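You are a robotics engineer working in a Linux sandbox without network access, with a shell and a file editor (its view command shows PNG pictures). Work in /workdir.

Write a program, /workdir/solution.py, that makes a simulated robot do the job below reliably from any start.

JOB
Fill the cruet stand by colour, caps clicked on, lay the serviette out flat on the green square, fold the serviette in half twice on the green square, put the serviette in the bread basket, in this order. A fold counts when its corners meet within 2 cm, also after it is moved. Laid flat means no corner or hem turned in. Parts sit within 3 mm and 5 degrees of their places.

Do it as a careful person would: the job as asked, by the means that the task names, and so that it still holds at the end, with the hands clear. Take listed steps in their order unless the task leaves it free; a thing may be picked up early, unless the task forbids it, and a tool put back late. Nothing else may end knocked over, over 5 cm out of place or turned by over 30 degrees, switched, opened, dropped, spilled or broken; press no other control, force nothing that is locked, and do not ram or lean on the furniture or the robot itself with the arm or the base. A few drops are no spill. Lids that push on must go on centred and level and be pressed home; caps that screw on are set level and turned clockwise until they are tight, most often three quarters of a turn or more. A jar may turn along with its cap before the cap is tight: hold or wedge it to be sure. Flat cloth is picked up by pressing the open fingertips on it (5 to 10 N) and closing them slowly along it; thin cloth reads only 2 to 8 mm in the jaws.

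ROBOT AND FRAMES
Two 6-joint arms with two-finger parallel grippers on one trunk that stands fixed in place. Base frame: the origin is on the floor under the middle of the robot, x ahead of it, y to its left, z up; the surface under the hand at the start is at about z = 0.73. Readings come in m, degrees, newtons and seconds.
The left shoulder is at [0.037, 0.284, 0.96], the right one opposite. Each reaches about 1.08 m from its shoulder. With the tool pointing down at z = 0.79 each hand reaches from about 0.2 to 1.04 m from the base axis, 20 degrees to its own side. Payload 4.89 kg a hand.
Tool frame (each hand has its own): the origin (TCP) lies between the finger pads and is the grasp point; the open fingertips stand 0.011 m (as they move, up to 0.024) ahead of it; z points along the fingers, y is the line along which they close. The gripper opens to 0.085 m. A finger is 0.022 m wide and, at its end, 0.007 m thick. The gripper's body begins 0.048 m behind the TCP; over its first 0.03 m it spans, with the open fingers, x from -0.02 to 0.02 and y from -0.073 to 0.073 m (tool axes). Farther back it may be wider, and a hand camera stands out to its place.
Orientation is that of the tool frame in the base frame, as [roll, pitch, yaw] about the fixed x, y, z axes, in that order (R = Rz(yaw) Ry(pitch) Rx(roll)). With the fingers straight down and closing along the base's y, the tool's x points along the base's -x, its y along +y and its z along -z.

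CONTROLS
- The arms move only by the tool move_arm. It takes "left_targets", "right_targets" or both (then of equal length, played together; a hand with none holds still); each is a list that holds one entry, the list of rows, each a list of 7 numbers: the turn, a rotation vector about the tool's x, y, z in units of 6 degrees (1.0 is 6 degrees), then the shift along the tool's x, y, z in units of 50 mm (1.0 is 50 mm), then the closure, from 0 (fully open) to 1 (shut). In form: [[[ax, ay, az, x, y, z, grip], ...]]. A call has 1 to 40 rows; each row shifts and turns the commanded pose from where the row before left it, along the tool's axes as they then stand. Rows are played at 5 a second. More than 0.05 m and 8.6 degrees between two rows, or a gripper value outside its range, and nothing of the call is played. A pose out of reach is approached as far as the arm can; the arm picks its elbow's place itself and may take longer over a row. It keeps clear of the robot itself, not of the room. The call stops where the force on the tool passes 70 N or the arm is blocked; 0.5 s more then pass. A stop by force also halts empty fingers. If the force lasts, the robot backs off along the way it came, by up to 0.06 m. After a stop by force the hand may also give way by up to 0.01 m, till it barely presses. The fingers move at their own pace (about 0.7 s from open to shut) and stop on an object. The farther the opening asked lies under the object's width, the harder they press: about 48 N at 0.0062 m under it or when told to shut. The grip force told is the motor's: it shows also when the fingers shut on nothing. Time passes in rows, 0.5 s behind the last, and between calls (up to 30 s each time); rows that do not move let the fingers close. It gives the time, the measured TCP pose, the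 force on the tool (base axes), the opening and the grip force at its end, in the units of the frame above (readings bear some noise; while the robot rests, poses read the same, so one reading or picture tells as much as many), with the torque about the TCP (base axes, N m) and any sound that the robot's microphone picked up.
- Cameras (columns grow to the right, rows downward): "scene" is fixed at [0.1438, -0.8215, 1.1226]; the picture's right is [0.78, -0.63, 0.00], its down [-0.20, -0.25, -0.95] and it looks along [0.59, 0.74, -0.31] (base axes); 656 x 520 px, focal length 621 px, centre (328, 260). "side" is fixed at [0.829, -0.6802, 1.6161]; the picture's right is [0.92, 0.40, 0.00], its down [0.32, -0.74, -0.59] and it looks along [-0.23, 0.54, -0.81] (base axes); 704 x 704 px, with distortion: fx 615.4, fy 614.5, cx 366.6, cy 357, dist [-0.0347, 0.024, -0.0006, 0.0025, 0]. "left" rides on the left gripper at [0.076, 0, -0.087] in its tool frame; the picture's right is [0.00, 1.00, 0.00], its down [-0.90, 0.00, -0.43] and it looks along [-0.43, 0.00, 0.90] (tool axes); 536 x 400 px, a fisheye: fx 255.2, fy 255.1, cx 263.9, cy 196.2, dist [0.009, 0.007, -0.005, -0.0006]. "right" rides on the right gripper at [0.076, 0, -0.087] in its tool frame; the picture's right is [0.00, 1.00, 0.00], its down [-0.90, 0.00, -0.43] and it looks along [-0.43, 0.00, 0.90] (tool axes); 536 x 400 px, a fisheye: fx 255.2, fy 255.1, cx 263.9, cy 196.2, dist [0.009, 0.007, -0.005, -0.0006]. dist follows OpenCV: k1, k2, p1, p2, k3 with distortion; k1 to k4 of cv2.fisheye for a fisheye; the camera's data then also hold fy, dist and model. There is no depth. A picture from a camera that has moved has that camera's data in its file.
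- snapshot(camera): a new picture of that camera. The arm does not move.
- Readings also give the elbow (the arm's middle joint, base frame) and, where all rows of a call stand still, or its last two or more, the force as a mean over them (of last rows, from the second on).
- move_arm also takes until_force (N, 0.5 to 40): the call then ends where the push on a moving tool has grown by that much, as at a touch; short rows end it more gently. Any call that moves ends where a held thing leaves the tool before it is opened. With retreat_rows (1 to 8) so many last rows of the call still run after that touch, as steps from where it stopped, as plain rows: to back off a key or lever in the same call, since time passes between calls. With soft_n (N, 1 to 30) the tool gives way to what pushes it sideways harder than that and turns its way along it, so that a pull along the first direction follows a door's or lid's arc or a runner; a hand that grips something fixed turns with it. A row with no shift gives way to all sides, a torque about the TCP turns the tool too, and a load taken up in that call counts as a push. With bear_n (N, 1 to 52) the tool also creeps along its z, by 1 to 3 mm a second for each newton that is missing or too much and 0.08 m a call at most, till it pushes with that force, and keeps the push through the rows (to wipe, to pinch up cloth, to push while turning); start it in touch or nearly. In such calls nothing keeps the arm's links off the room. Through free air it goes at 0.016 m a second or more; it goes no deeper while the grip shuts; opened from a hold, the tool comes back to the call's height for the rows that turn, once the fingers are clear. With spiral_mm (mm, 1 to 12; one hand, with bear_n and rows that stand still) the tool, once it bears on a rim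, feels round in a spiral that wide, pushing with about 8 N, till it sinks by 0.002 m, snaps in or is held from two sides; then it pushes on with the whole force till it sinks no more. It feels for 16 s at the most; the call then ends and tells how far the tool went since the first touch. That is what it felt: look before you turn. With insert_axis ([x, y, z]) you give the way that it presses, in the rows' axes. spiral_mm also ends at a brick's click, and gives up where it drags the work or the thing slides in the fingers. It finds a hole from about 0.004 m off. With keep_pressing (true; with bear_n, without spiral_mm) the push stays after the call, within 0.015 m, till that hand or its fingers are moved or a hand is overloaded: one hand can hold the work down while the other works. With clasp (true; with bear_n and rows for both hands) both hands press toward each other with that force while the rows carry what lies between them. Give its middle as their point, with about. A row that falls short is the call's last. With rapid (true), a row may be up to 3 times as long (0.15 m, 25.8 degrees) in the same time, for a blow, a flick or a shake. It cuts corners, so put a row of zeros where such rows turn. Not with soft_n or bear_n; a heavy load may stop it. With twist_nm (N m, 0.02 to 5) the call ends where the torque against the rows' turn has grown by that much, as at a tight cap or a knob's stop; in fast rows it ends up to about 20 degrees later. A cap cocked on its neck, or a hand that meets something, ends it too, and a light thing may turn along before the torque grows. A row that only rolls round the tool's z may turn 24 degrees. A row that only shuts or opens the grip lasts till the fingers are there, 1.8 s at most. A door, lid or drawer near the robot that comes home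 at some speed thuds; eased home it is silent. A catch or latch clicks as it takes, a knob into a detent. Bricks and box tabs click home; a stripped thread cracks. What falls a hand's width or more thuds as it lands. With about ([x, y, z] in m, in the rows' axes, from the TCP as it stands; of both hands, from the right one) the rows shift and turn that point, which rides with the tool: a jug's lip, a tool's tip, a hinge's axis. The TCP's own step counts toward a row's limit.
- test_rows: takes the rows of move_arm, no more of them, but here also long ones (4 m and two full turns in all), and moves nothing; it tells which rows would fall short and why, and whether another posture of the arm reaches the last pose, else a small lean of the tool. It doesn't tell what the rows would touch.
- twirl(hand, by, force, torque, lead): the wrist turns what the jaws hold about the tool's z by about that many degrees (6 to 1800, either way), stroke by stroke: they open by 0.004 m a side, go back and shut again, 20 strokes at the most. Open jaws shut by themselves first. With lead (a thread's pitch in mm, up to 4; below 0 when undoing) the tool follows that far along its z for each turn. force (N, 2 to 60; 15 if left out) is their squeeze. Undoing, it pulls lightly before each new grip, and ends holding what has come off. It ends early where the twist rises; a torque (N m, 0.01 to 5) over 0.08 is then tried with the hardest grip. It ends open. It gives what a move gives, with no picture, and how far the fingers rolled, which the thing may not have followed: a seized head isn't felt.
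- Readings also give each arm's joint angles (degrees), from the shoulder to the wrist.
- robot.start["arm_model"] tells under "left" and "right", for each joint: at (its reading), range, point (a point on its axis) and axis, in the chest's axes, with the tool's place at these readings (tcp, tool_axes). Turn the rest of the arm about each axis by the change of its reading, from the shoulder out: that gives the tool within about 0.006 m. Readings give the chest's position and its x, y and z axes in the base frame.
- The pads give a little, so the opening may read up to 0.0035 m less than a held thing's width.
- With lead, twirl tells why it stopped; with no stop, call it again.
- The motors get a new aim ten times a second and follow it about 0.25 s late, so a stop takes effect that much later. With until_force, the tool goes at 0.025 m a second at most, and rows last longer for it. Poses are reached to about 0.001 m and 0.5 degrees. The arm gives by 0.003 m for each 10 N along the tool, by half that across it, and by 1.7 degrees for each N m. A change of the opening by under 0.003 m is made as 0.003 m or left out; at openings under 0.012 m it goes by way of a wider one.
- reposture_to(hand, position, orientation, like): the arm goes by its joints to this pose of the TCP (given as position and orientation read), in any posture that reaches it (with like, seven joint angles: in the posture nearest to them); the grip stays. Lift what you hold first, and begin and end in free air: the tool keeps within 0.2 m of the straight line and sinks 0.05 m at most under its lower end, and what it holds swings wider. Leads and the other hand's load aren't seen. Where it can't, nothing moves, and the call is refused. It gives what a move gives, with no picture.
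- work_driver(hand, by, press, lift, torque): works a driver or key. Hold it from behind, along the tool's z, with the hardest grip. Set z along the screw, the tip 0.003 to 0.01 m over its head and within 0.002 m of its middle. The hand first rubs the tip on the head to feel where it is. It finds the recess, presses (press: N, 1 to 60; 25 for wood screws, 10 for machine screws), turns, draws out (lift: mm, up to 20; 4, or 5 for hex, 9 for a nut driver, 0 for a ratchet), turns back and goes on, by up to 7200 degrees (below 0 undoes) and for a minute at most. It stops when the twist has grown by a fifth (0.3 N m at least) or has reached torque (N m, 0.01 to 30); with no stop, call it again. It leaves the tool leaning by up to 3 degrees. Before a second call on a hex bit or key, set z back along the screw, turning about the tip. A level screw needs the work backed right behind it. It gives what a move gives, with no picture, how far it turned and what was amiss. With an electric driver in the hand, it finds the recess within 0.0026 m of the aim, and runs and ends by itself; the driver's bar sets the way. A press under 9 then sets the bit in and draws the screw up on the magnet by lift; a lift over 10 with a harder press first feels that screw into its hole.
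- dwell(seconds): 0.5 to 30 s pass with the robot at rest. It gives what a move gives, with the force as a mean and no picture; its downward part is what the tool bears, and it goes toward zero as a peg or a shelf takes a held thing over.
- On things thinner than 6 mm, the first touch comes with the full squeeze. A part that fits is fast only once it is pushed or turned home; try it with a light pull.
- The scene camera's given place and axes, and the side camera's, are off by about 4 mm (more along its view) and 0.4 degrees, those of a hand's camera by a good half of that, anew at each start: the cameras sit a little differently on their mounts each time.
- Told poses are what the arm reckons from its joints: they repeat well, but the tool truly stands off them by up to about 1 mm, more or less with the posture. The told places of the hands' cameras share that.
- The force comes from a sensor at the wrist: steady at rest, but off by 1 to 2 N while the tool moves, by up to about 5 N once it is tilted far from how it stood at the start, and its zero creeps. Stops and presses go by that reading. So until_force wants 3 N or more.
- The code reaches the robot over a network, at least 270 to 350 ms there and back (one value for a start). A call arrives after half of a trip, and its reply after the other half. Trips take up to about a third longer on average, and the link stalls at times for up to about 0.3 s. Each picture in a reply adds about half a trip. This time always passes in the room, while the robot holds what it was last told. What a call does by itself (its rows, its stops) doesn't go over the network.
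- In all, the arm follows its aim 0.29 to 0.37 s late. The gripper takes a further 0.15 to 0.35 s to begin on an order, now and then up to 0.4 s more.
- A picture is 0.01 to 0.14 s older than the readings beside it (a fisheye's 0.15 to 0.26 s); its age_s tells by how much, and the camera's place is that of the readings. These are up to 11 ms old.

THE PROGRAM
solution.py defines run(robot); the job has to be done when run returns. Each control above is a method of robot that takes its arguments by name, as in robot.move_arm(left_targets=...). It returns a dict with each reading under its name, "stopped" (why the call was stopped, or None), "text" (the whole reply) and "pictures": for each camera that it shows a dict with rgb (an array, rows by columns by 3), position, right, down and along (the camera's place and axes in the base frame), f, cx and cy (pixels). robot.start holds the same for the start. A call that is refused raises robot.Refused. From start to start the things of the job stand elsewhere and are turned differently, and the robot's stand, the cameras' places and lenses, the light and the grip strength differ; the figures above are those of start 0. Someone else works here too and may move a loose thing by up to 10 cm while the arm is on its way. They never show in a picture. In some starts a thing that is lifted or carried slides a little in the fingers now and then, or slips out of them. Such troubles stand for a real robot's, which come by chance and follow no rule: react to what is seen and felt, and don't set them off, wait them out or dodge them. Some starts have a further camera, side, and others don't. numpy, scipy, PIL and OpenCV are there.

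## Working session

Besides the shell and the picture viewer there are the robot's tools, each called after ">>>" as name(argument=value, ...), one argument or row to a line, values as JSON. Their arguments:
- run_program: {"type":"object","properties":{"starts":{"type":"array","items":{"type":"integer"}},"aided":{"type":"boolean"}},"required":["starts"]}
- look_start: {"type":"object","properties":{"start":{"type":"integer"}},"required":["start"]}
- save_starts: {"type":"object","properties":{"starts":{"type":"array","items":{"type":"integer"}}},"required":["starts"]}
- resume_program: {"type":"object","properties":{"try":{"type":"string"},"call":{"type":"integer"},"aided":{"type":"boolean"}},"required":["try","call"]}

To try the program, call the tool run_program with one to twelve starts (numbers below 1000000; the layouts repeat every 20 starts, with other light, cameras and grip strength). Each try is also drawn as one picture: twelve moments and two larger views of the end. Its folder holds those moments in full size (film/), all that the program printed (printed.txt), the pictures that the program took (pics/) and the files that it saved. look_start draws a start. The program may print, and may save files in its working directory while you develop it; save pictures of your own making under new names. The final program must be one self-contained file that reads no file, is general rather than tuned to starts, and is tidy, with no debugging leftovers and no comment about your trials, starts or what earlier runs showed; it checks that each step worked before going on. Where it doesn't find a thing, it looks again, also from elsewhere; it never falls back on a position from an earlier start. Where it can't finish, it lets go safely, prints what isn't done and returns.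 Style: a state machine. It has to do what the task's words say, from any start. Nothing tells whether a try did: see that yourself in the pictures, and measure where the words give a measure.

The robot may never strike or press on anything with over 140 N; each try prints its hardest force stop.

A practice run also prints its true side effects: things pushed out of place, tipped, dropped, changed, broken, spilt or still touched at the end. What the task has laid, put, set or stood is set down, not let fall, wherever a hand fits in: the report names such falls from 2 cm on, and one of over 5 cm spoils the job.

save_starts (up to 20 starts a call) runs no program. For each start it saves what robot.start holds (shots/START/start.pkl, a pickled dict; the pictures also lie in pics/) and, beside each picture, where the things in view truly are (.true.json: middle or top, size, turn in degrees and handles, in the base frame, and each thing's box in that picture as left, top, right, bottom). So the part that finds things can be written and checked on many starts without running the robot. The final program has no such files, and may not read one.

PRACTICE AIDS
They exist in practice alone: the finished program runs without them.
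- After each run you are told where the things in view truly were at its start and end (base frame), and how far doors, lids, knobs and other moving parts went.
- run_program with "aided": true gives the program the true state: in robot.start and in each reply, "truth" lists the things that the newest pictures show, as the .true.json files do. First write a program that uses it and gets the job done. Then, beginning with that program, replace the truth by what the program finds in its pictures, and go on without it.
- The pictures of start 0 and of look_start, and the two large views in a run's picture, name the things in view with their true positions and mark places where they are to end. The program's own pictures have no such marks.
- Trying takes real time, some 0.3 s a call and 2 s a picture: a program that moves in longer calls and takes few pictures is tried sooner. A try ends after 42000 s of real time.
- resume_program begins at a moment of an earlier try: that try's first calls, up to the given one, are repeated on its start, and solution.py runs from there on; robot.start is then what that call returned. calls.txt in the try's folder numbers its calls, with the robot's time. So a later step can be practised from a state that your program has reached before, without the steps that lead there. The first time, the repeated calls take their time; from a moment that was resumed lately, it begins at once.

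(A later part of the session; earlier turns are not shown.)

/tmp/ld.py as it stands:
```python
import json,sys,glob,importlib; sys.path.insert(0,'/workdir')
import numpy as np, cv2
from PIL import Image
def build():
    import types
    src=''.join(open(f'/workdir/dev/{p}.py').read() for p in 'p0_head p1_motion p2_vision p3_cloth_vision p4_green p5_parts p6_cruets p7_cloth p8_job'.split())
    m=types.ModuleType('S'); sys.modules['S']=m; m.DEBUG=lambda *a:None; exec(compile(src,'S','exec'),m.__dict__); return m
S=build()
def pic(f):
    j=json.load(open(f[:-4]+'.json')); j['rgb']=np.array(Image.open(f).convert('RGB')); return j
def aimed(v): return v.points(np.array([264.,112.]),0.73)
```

View /tmp/b240.png

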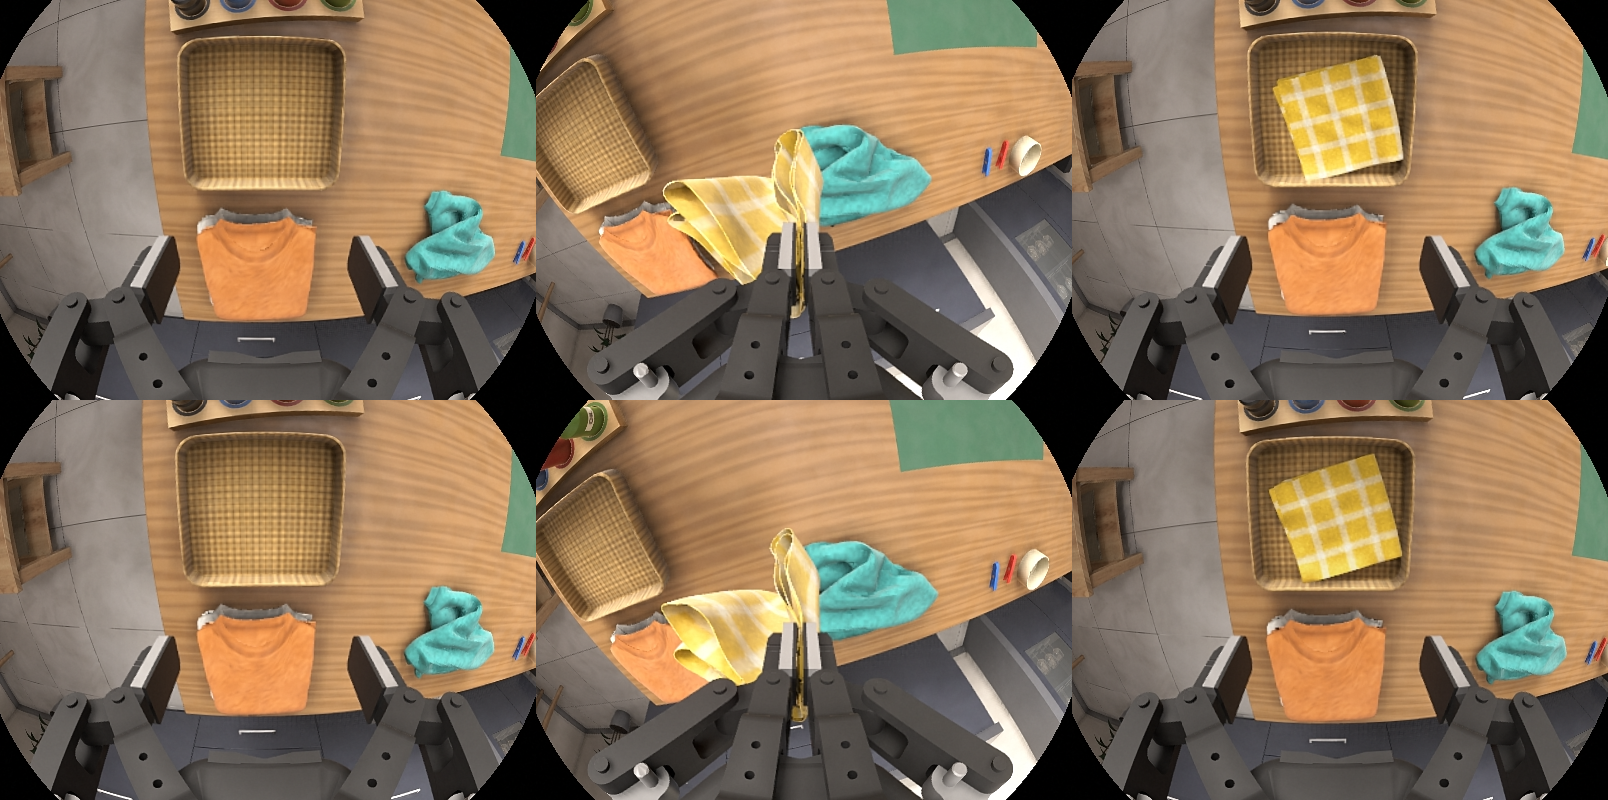

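View /tmp/f241.png

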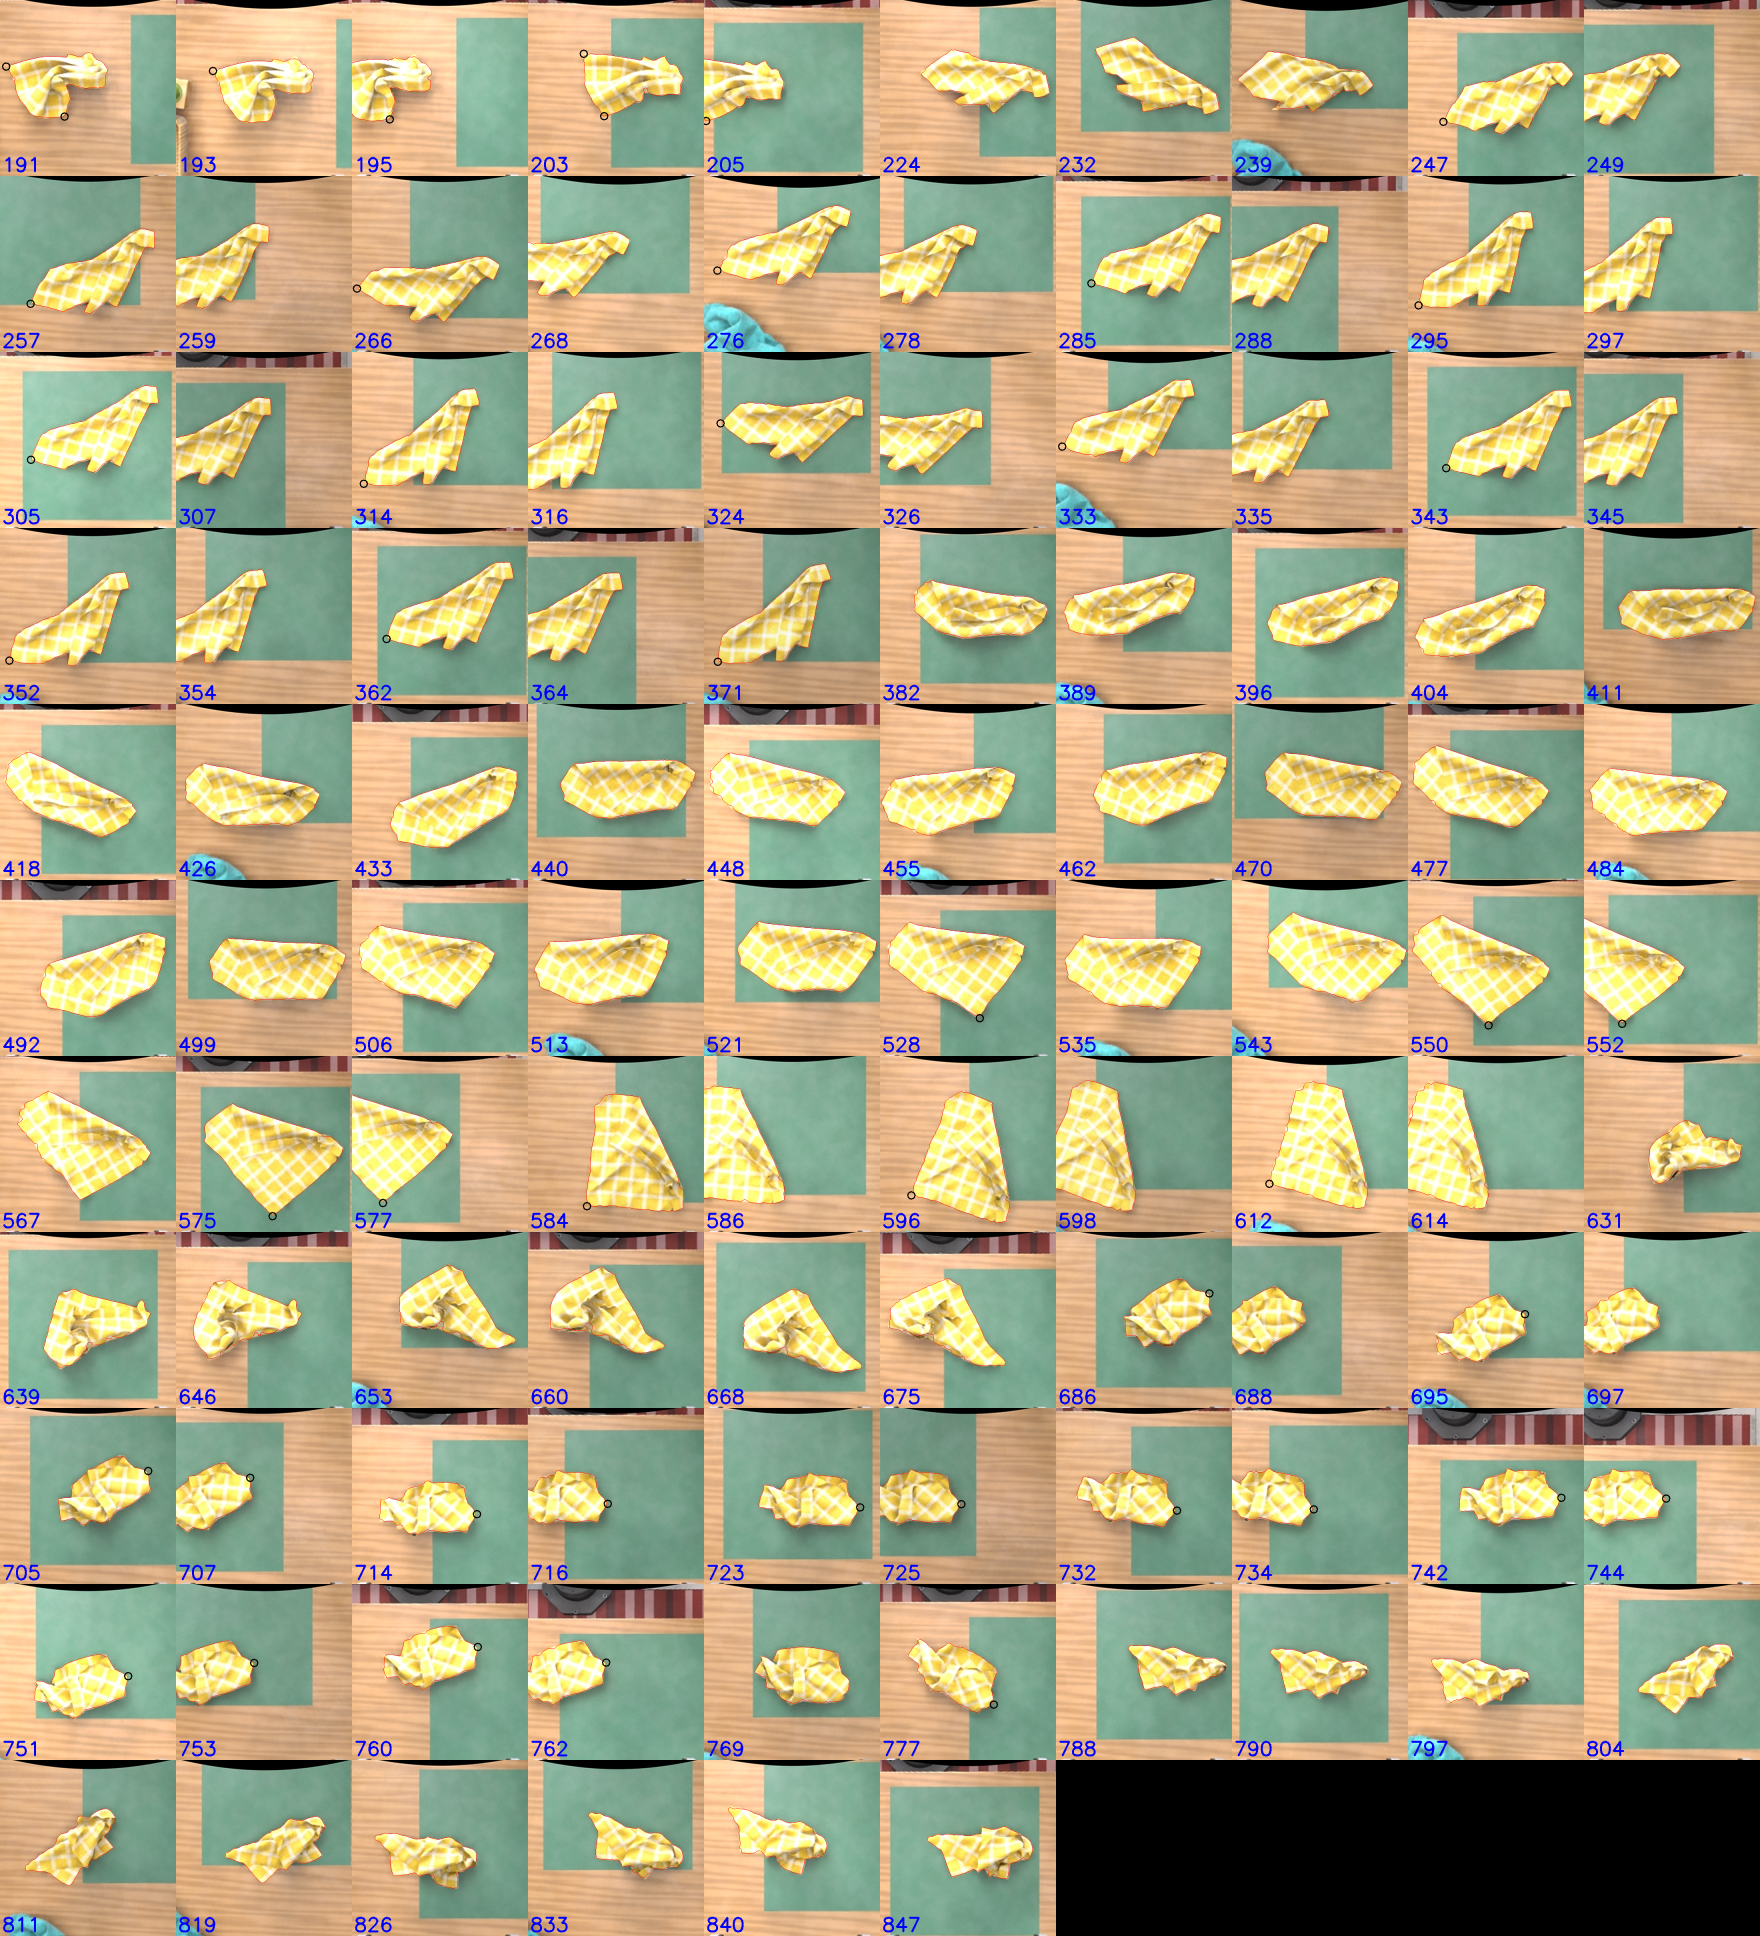

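```bash
cd /workdir; awk '{printf "%s:%s:%s ", $1,$2,substr($4,1,4)}' runs/054_start241/calls.txt | tr ' ' '\n' | awk -F: '($1>=168 && $1<=200)||($1>=555 && $1<=600)' | tr '\n' ' '; echo; for k in 20 21 22 23 24 25 26 27 29 30; do echo "--- e$k"; head -c 700 dev/e$k.py; done | head -120; grep -h "^ok\|^FAIL\|^TIME" runs/04[5-9]*/printed.txt | cut -c1-170
```

```text
168:433.5:move 169:433.9:snap 170:437.1:move 171:437.8:snap 172:438.9:test 173:443.0:move 174:444.4:move 175:446.3:move 176:450.3:move 177:452.2:move 178:455.5:move 179:459.8:move 180:461.8:move 181:465.8:move 182:472.6:move 183:474.5:move 184:477.4:move 185:479.0:move 186:484.3:move 187:488.8:move 188:489.1:snap 189:492.8:move 190:494.3:move 191:496.1:move 192:499.4:move 193:500.9:move 194:504.2:move 195:504.6:snap 196:508.0:move 197:509.4:move 198:511.3:move 199:514.8:move 200:516.2:move 555:1300.4:move 556:1303.5:move 557:1303.9:snap 558:1306.6:move 559:1307.1:snap 560:1308.2:test 561:1312.6:move 562:1314.1:move 563:1316.0:move 564:1319.3:move 565:1321.2:move 566:1324.5:move 567:1329.2:move 568:1331.1:move 569:1335.1:move 570:1341.4:move 571:1343.3:move 572:1347.0:move 573:1348.7:move 574:1353.9:move 575:1358.4:move 576:1358.8:snap 577:1362.5:move 578:1363.9:move 579:1365.8:move 580:1369.1:move 581:1370.5:move 582:1373.8:move 583:1374.1:snap 584:1377.6:move 585:1379.0:move 586:1380.9:move 587:1384.6:move 588:1386.0:move 589:1389.3:move 590:1389.7:snap 591:1393.7:move 592:1395.2:move 593:1397.0:move 594:1400.5:move 595:1402.0:move 596:1405.7:move 597:1406.1:snap 598:1410.2:move 599:1411.7:move 600:1413.5:move 
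--- e20
def run(robot):
    r=Spy(robot); job=Job(r); res=drive(job,job.survey,limit=LIMIT)
    if res=='ok':
        for h in HANDS: job.arms.park(h)
    t=r.truth.get('serviette'); C=np.array(t['own_corners'])
    print(res,'layers',job.layers,'spread',round(max(np.linalg.norm(a-b) for a in C for b in C)*1e3),''.join(STORY),round(r.clock),round(time.time()-r.t0))
LIMIT=7200
--- e21
def run(robot):
    r,job=setup(robot); b,S,arms,F=job.bench,job.spreader,job.arms,job.bench.fingers
    cl=b.look(LOOK_HEIGHT); state(r,'start',None)
    grips,drifts,lay=S.plan_lift(cl.hems()); F.approach(grips)
    for h in HANDS: F.pinch(h,grips[h],drift=drifts[h])
    F.carry(lay.lift({h: arms.aim[h] for h in HANDS}), 0.035)
    arms.move(lay.top(SIDE - 0.02), 0.005, until_force=3)
    state(r,'hang'); r.dwell(seconds=3); state(r,'hang3')
    try: state(r,'side','side')
    except Exception as e: say('no side')
    top={h:arms.aim[h] for h in HANDS}
    def shake(by,n):
        paths={h:[top[h]]+[top[h].shifted(by*(k%2==0)) for k in range(2*n)]+[top[h]] for h in HANDS}
        arms.repl--- e22
def run(robot):
    r,job=setup(robot); b,S,arms,F=job.bench,job.spreader,job.arms,job.bench.fingers
    state(r,'start',None); c,ideal,out,tip=ear(r); say(c,ideal,out)
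    two(job,[ideal-0.085*out,ideal+0.01*out],ideal-0.29*out,6); state(r,'wipe under')
    cl=b.look(LOOK_HEIGHT)
    lay=flip(job,cl); state(r,'laid')
    arms.move({h:arms.aim[h].spread(0.03) for h in HANDS},rows=3); arms.rise(HANDS,0.05); b.where=lay.centre
    cl=b.look(CLOSE_HEIGHT); state(r,'flipped',None)
    for force in (3,8):
        c,ideal,out,tip=ear(r); say(c,ideal,out)
        two(job,[tip-0.035*out,tip+0.07*out],tip-0.24*out,force); state(r,'wipe top %d'%force)
        cl=b.look(CLOSE_HEIGHT)
--- e23
def one(job,spots,force,yaw,step=0.004):
    F,arms=job.bench.fingers,job.arms; w='left'
    tracks={w:F.track(w,spots,yaw)}
    if F.approach({h:t[0] for h,t in tracks.items()}):
        F.press(tracks,force)
        arms.move({h:[p.raised(arms.aim[h].p[2]-t[0].p[2]) for p in t[1:]] for h,t in tracks.items()},step,bear_n=force)
        arms.rise(tracks,0.04,0.02)
def run(robot):
    r,job=setup(robot); b,S,arms,F=job.bench,job.spreader,job.arms,job.bench.fingers
    state(r,'start',None); c,ideal,out,tip=ear(r); say(c,ideal,out)
    for k in range(3):
        cl=b.look(CLOSE_HEIGHT); state(r,'look',None)
        C=np.array(r.truth['serviette']['own_corners'])[:,:2]
        near=cl.outline[n--- e24
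def run(robot):
    r,job=setup(robot); b,S,arms,F=job.bench,job.spreader,job.arms,job.bench.fingers
    state(r,'start',None); c=1; ideal,out,tip=geometry(r,c)
    closeup(job,r,tip,0); closeup(job,r,tip,-90)
    cl=b.look(LOOK_HEIGHT)
    lay=flip(job,cl); state(r,'laid',None)
    arms.move({h:arms.aim[h].spread(0.03) for h in HANDS},rows=3); arms.rise(HANDS,0.05); b.where=lay.centre
    cl=b.look(CLOSE_HEIGHT); state(r,'flipped',None)
    ideal,out,tip=geometry(r,c); closeup(job,r,tip,0); closeup(job,r,tip,-90)
    for force in (6,12):
        ideal,out,tip=geometry(r,c); say(ideal,out,tip)
        two(job,[tip+0.002*out,tip+0.075*out],tip-0.2*out,force)
        cl=b.look(CLOSE_HEIGHT); s--- e25
def iron(job,r,tip,out,secs,tag,force=8):
    F,arms=job.bench.fingers,job.arms; yaw=wrap(bearing(out),180)
    P=lambda run,h:F.pose('left',tip+run*out,h,yaw)
    arms.move({'left':arms.over('left',P(-0.045,0.03))}); arms.move({'left':[P(-0.045,0.006),P(-0.008,0.005)]},0.008)
    arms.move({'left':arms.aim['left']},rows=int(secs*5),bear_n=force)
    arms.move({'left':replace(arms.aim['left'].raised(0.05),opening=FULL_OPEN)}); job.eyes.take('left'); state(r,tag,None)
def run(robot):
    r,job=setup(robot); b,S,arms,F=job.bench,job.spreader,job.arms,job.bench.fingers
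    state(r,'start',None); ideal,out,tip=geometry(r,0); out=unit([1,1])
    iron(job,r,tip,out,1,'iron0 1s'); iron(job,r,tip,ou--- e26
def run(robot):
    r,job=setup(robot); b,S,arms,F=job.bench,job.spreader,job.arms,job.bench.fingers
    state(r,'start',None); c=1
    cl=b.look(LOOK_HEIGHT); ideal,out,tip=geometry(r,c)
    st=stump_of(cl,tip,out); depth=(ideal-st)@out; say(st,out,depth)
    to_edge(job,st,out,depth); cl=b.look(LOOK_HEIGHT); state(r,'at edge',None)
    strip(job,r,cl,depth)
    cl=b.look(LOOK_HEIGHT); state(r,'stripped',None)
--- e27
def run(robot):
    r,job=setup(robot); b,S,arms,F=job.bench,job.spreader,job.arms,job.bench.fingers
    state(r,'start',None); S.steps.append('lift'); job.cruets.missing=lambda:[]
    res=drive(job,job.check_cloth,until=job.bring_to_edge,limit=1500)
    state(r,'end'); print(res,''.join(STORY),round(time.time()-r.t0))
--- e29
def run(robot):
    r,job=setup(robot); b,arms,F,D=job.bench,job.arms,job.bench.fingers,job.folder
    job.layers=2; D.loose=-90.0
    cl=b.look(LOOK_HEIGHT); D.to_edge(cl,2); cl=b.look(LOOK_HEIGHT); state(r,'edge',None)
    near,far=D.ends(cl); turns=D.plan_fold(near,far,2)
    F.scoop({h:t.first for h,t in turns.items()},FOLD_OPENING)
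    arms.move({h:t.arc[:2] for h,t in turns.items()},0.015); arms.move({h:t.arc[2:] for h,t in turns.items()},0.022); state(r,'arc')
    for h in HANDS: r.snapshot(camera=h)
    sc={h:t.last for h,t in turns.items()}; rise={'left':0.016,'right':0.0}
    arms.move({h:s.pose(0.012,0.02) for h,s in sc.items()},rows=3); state(r,'opened')
    for k in (1,2,3):
   --- e30
def run(robot):
    r,job=setup(robot); c=job.cruets; T=r.truth
    job.bench.basket=Square((0.803,-0.42),0,(0.2,0.2))
    c.stand=Square(T['cruet stand']['centre'][:2],T['cruet stand']['yaw'],STAND)
    job.part=CAPS['pepper']; c.home={p:c.hole(p.kind) for p in PARTS if p!=job.part}; c.loose={job.part:np.array([0.533,-0.449])}; c.tried[job.part]=[-90,-120]
    c.heap=np.array([0.581,-0.086])+np.array([heading(a)*[0.075,0.125] for a in range(0,360,6)])
    t=time.time(); say('spot',c.free_spot(job.part),time.time()-t)
    st=job.turn_over(); r.snapshot(camera='scene'); say(st.__name__,r.truth['pepper cap'],c.loose)
    c.take_stock(); say('stock',c.loose); c.loose={}; spots=lattice(c.stand.cok layers 4 spread 18 ttttLpqeFueFcB 442 3132
TIME layers 4 spread 9 ttttLtL!ttttLLpqqeFueFcB 696 4947
ok layers 4 spread 20 tLoqpqeFuebeFcB 473 3310
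ok layers 4 spread 7 tLqeFueFcB 360 2675
ok layers 4 spread 24 ttttLtpopqqeFueFcB 568 4017
ok layers 4 spread 18 tLqeFueFcB 346 2593
ok layers 4 spread 7 tLeFueFcB 343 2530
ok layers 4 spread 10 tLooLqeFueFcB 441 3284
ok layers 4 spread 18 ttttpqeFueFcB 391 2840
ok layers 4 spread 8 ttLpqqeFueFcB 448 3191
ok layers 4 spread 18 tttLopoqeFueFcB 474 3290
TIME layers 0 spread 279 tLopooLooL!ooLoqeFuLL 669 5133
ok layers 4 spread 14 Sk........tttLeFueFcB 685 3972
ok layers 4 spread 16 Sk.......<Sk.<Sk.T..ttttLttLtttLoqeFueFcB 1085 6711
ok layers 4 spread 4 Sk.....k....tLpLeFueFcB 777 4611
ok layers 4 spread 9 Sk...<Sk.k.....<Sk.T..tLeFueFcB 843 4452
FAIL Stuck('the oil cruet is not to be seen on the table') layers 0 spread 198 Sky 210 832
ok layers 4 spread 6 Sk......<Sk...tttLqeFueFcB 784 4378
FAIL Stuck('the pepper cap is not to be seen on the table') layers 0 spread 187 Sk.......k..<Sk.Tk.Tky 641 2632
ok layers 4 spread 17 Sk........tL!L!LqeFueFcB 776 4484
TIME layers 2 spread 14 Sk........tttttLtLooppppLoqoqqpppqeFueF 1133 7426
ok layers 4 spread 10 Sk........tttLL!L!L!LqoqeFueFcB 878 5321
ok layers 4 spread 6 Sk........tLpopqqeFuebeFcB 876 5111
ok layers 4 spread 6 Sk.<Sk.....<Sk....ttLpqqeFueFcB 923 5065
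ok Tky.
```

```bash
cd /workdir; for s in 232 233 234 235 236 237 238 239 240 241 242 243; do echo $s $(stat -c %y runs/054_start$s/pics/000_left.png | cut -c12-19) $(stat -c %y runs/054_start$s/film.png | cut -c12-19) $(wc -l < runs/054_start$s/calls.txt); done; tail -3 runs/048_start2{02,08,10}/log.txt | cut -c1-60; cd /tmp; python film.py 054 237 0.6 7 180 9999 | tail -14
```

```text
232 00:00:00 00:00:00 368
233 00:00:00 00:00:00 344
234 00:00:00 00:00:00 351
235 00:00:00 00:00:00 326
236 00:00:00 00:00:00 398
237 00:00:00 00:00:00 351
238 00:00:00 00:00:00 386
239 00:00:00 00:00:00 388
240 00:00:00 00:00:00 1080
241 00:00:00 00:00:00 792
242 00:00:00 00:00:00 334
243 00:00:00 00:00:00 319
195 left A0.0287 1 0 open 0 flat 0 f2 0 f4 0 box [0.146 0.209] 7 -0.043 0.019 [-0.02  -0.367] lvl 4.86
202 left A0.0401 1 0 open 0 flat 0 f2 0 f4 0 box [0.19  0.231] -19 -0.042 0.025 [ 0.033 -0.151] lvl 4.80
204 left A0.0394 0 0 open 0 flat 0 f2 0 f4 0 box [0.19  0.224] -20 -0.042 0.023 [ 0.034 -0.156] lvl 4.84
212 left A0.0473 1 0 open 0 flat 0 f2 0 f4 0 box [0.244 0.218] 28 -0.063 0.037 [-0.031 -0.202] lvl 4.79
214 left A0.0471 1 0 open 0 flat 0 f2 0 f4 0 box [0.2   0.258] -16 -0.051 0.035 [-0.013 -0.215] lvl 4.90
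232 left A0.0849 4 4 open 1 flat 0 f2 0 f4 0 box [0.29  0.291] -4 -0.007 0.006 [-0.005  0.006] lvl 4.80
242 left A0.0859 4 4 open 1 flat 1 f2 0 f4 0 box [0.292 0.292] -2 -0.003 0.005 [0.02  0.005] lvl 4.88
266 left A0.0779 2 1 open 0 flat 0 f2 0 f4 0 box [0.266 0.291] 0 -0.003 0.004 [-0.091 -0.003] lvl 4.91
281 left A0.0439 4 4 open 0 flat 0 f2 1 f4 0 box [0.147 0.297] 1 -0.004 0.003 [-0.03  -0.005] lvl 4.87
340 left A0.0443 4 4 open 0 flat 0 f2 1 f4 0 box [0.298 0.147] 14 -0.002 0.005 [-0.043  0.047] lvl 4.89
351 left A0.0395 4 4 open 0 flat 0 f2 0 f4 0 box [0.267 0.147] 1 -0.003 0.003 [-0.09   0.053] lvl 4.85
366 left A0.0226 1 0 open 0 flat 0 f2 0 f4 1 box [0.148 0.151] 2 -0.003 0.002 [-0.031  0.056] lvl 4.88
380 left A0.0177 1 0 open 0 flat 0 f2 0 f4 0 box [0.12  0.146] -6 -0.007 0.006 [-0.164  0.054] lvl 4.82
394 ight A0.0218 1 0 open 0 flat 0 f2 0 f4 1 box [0.148 0.147] 20 -0.01 0.009 [ 0.164 -0.658] lvl 5.03tail: option used in invalid context -- 3
```

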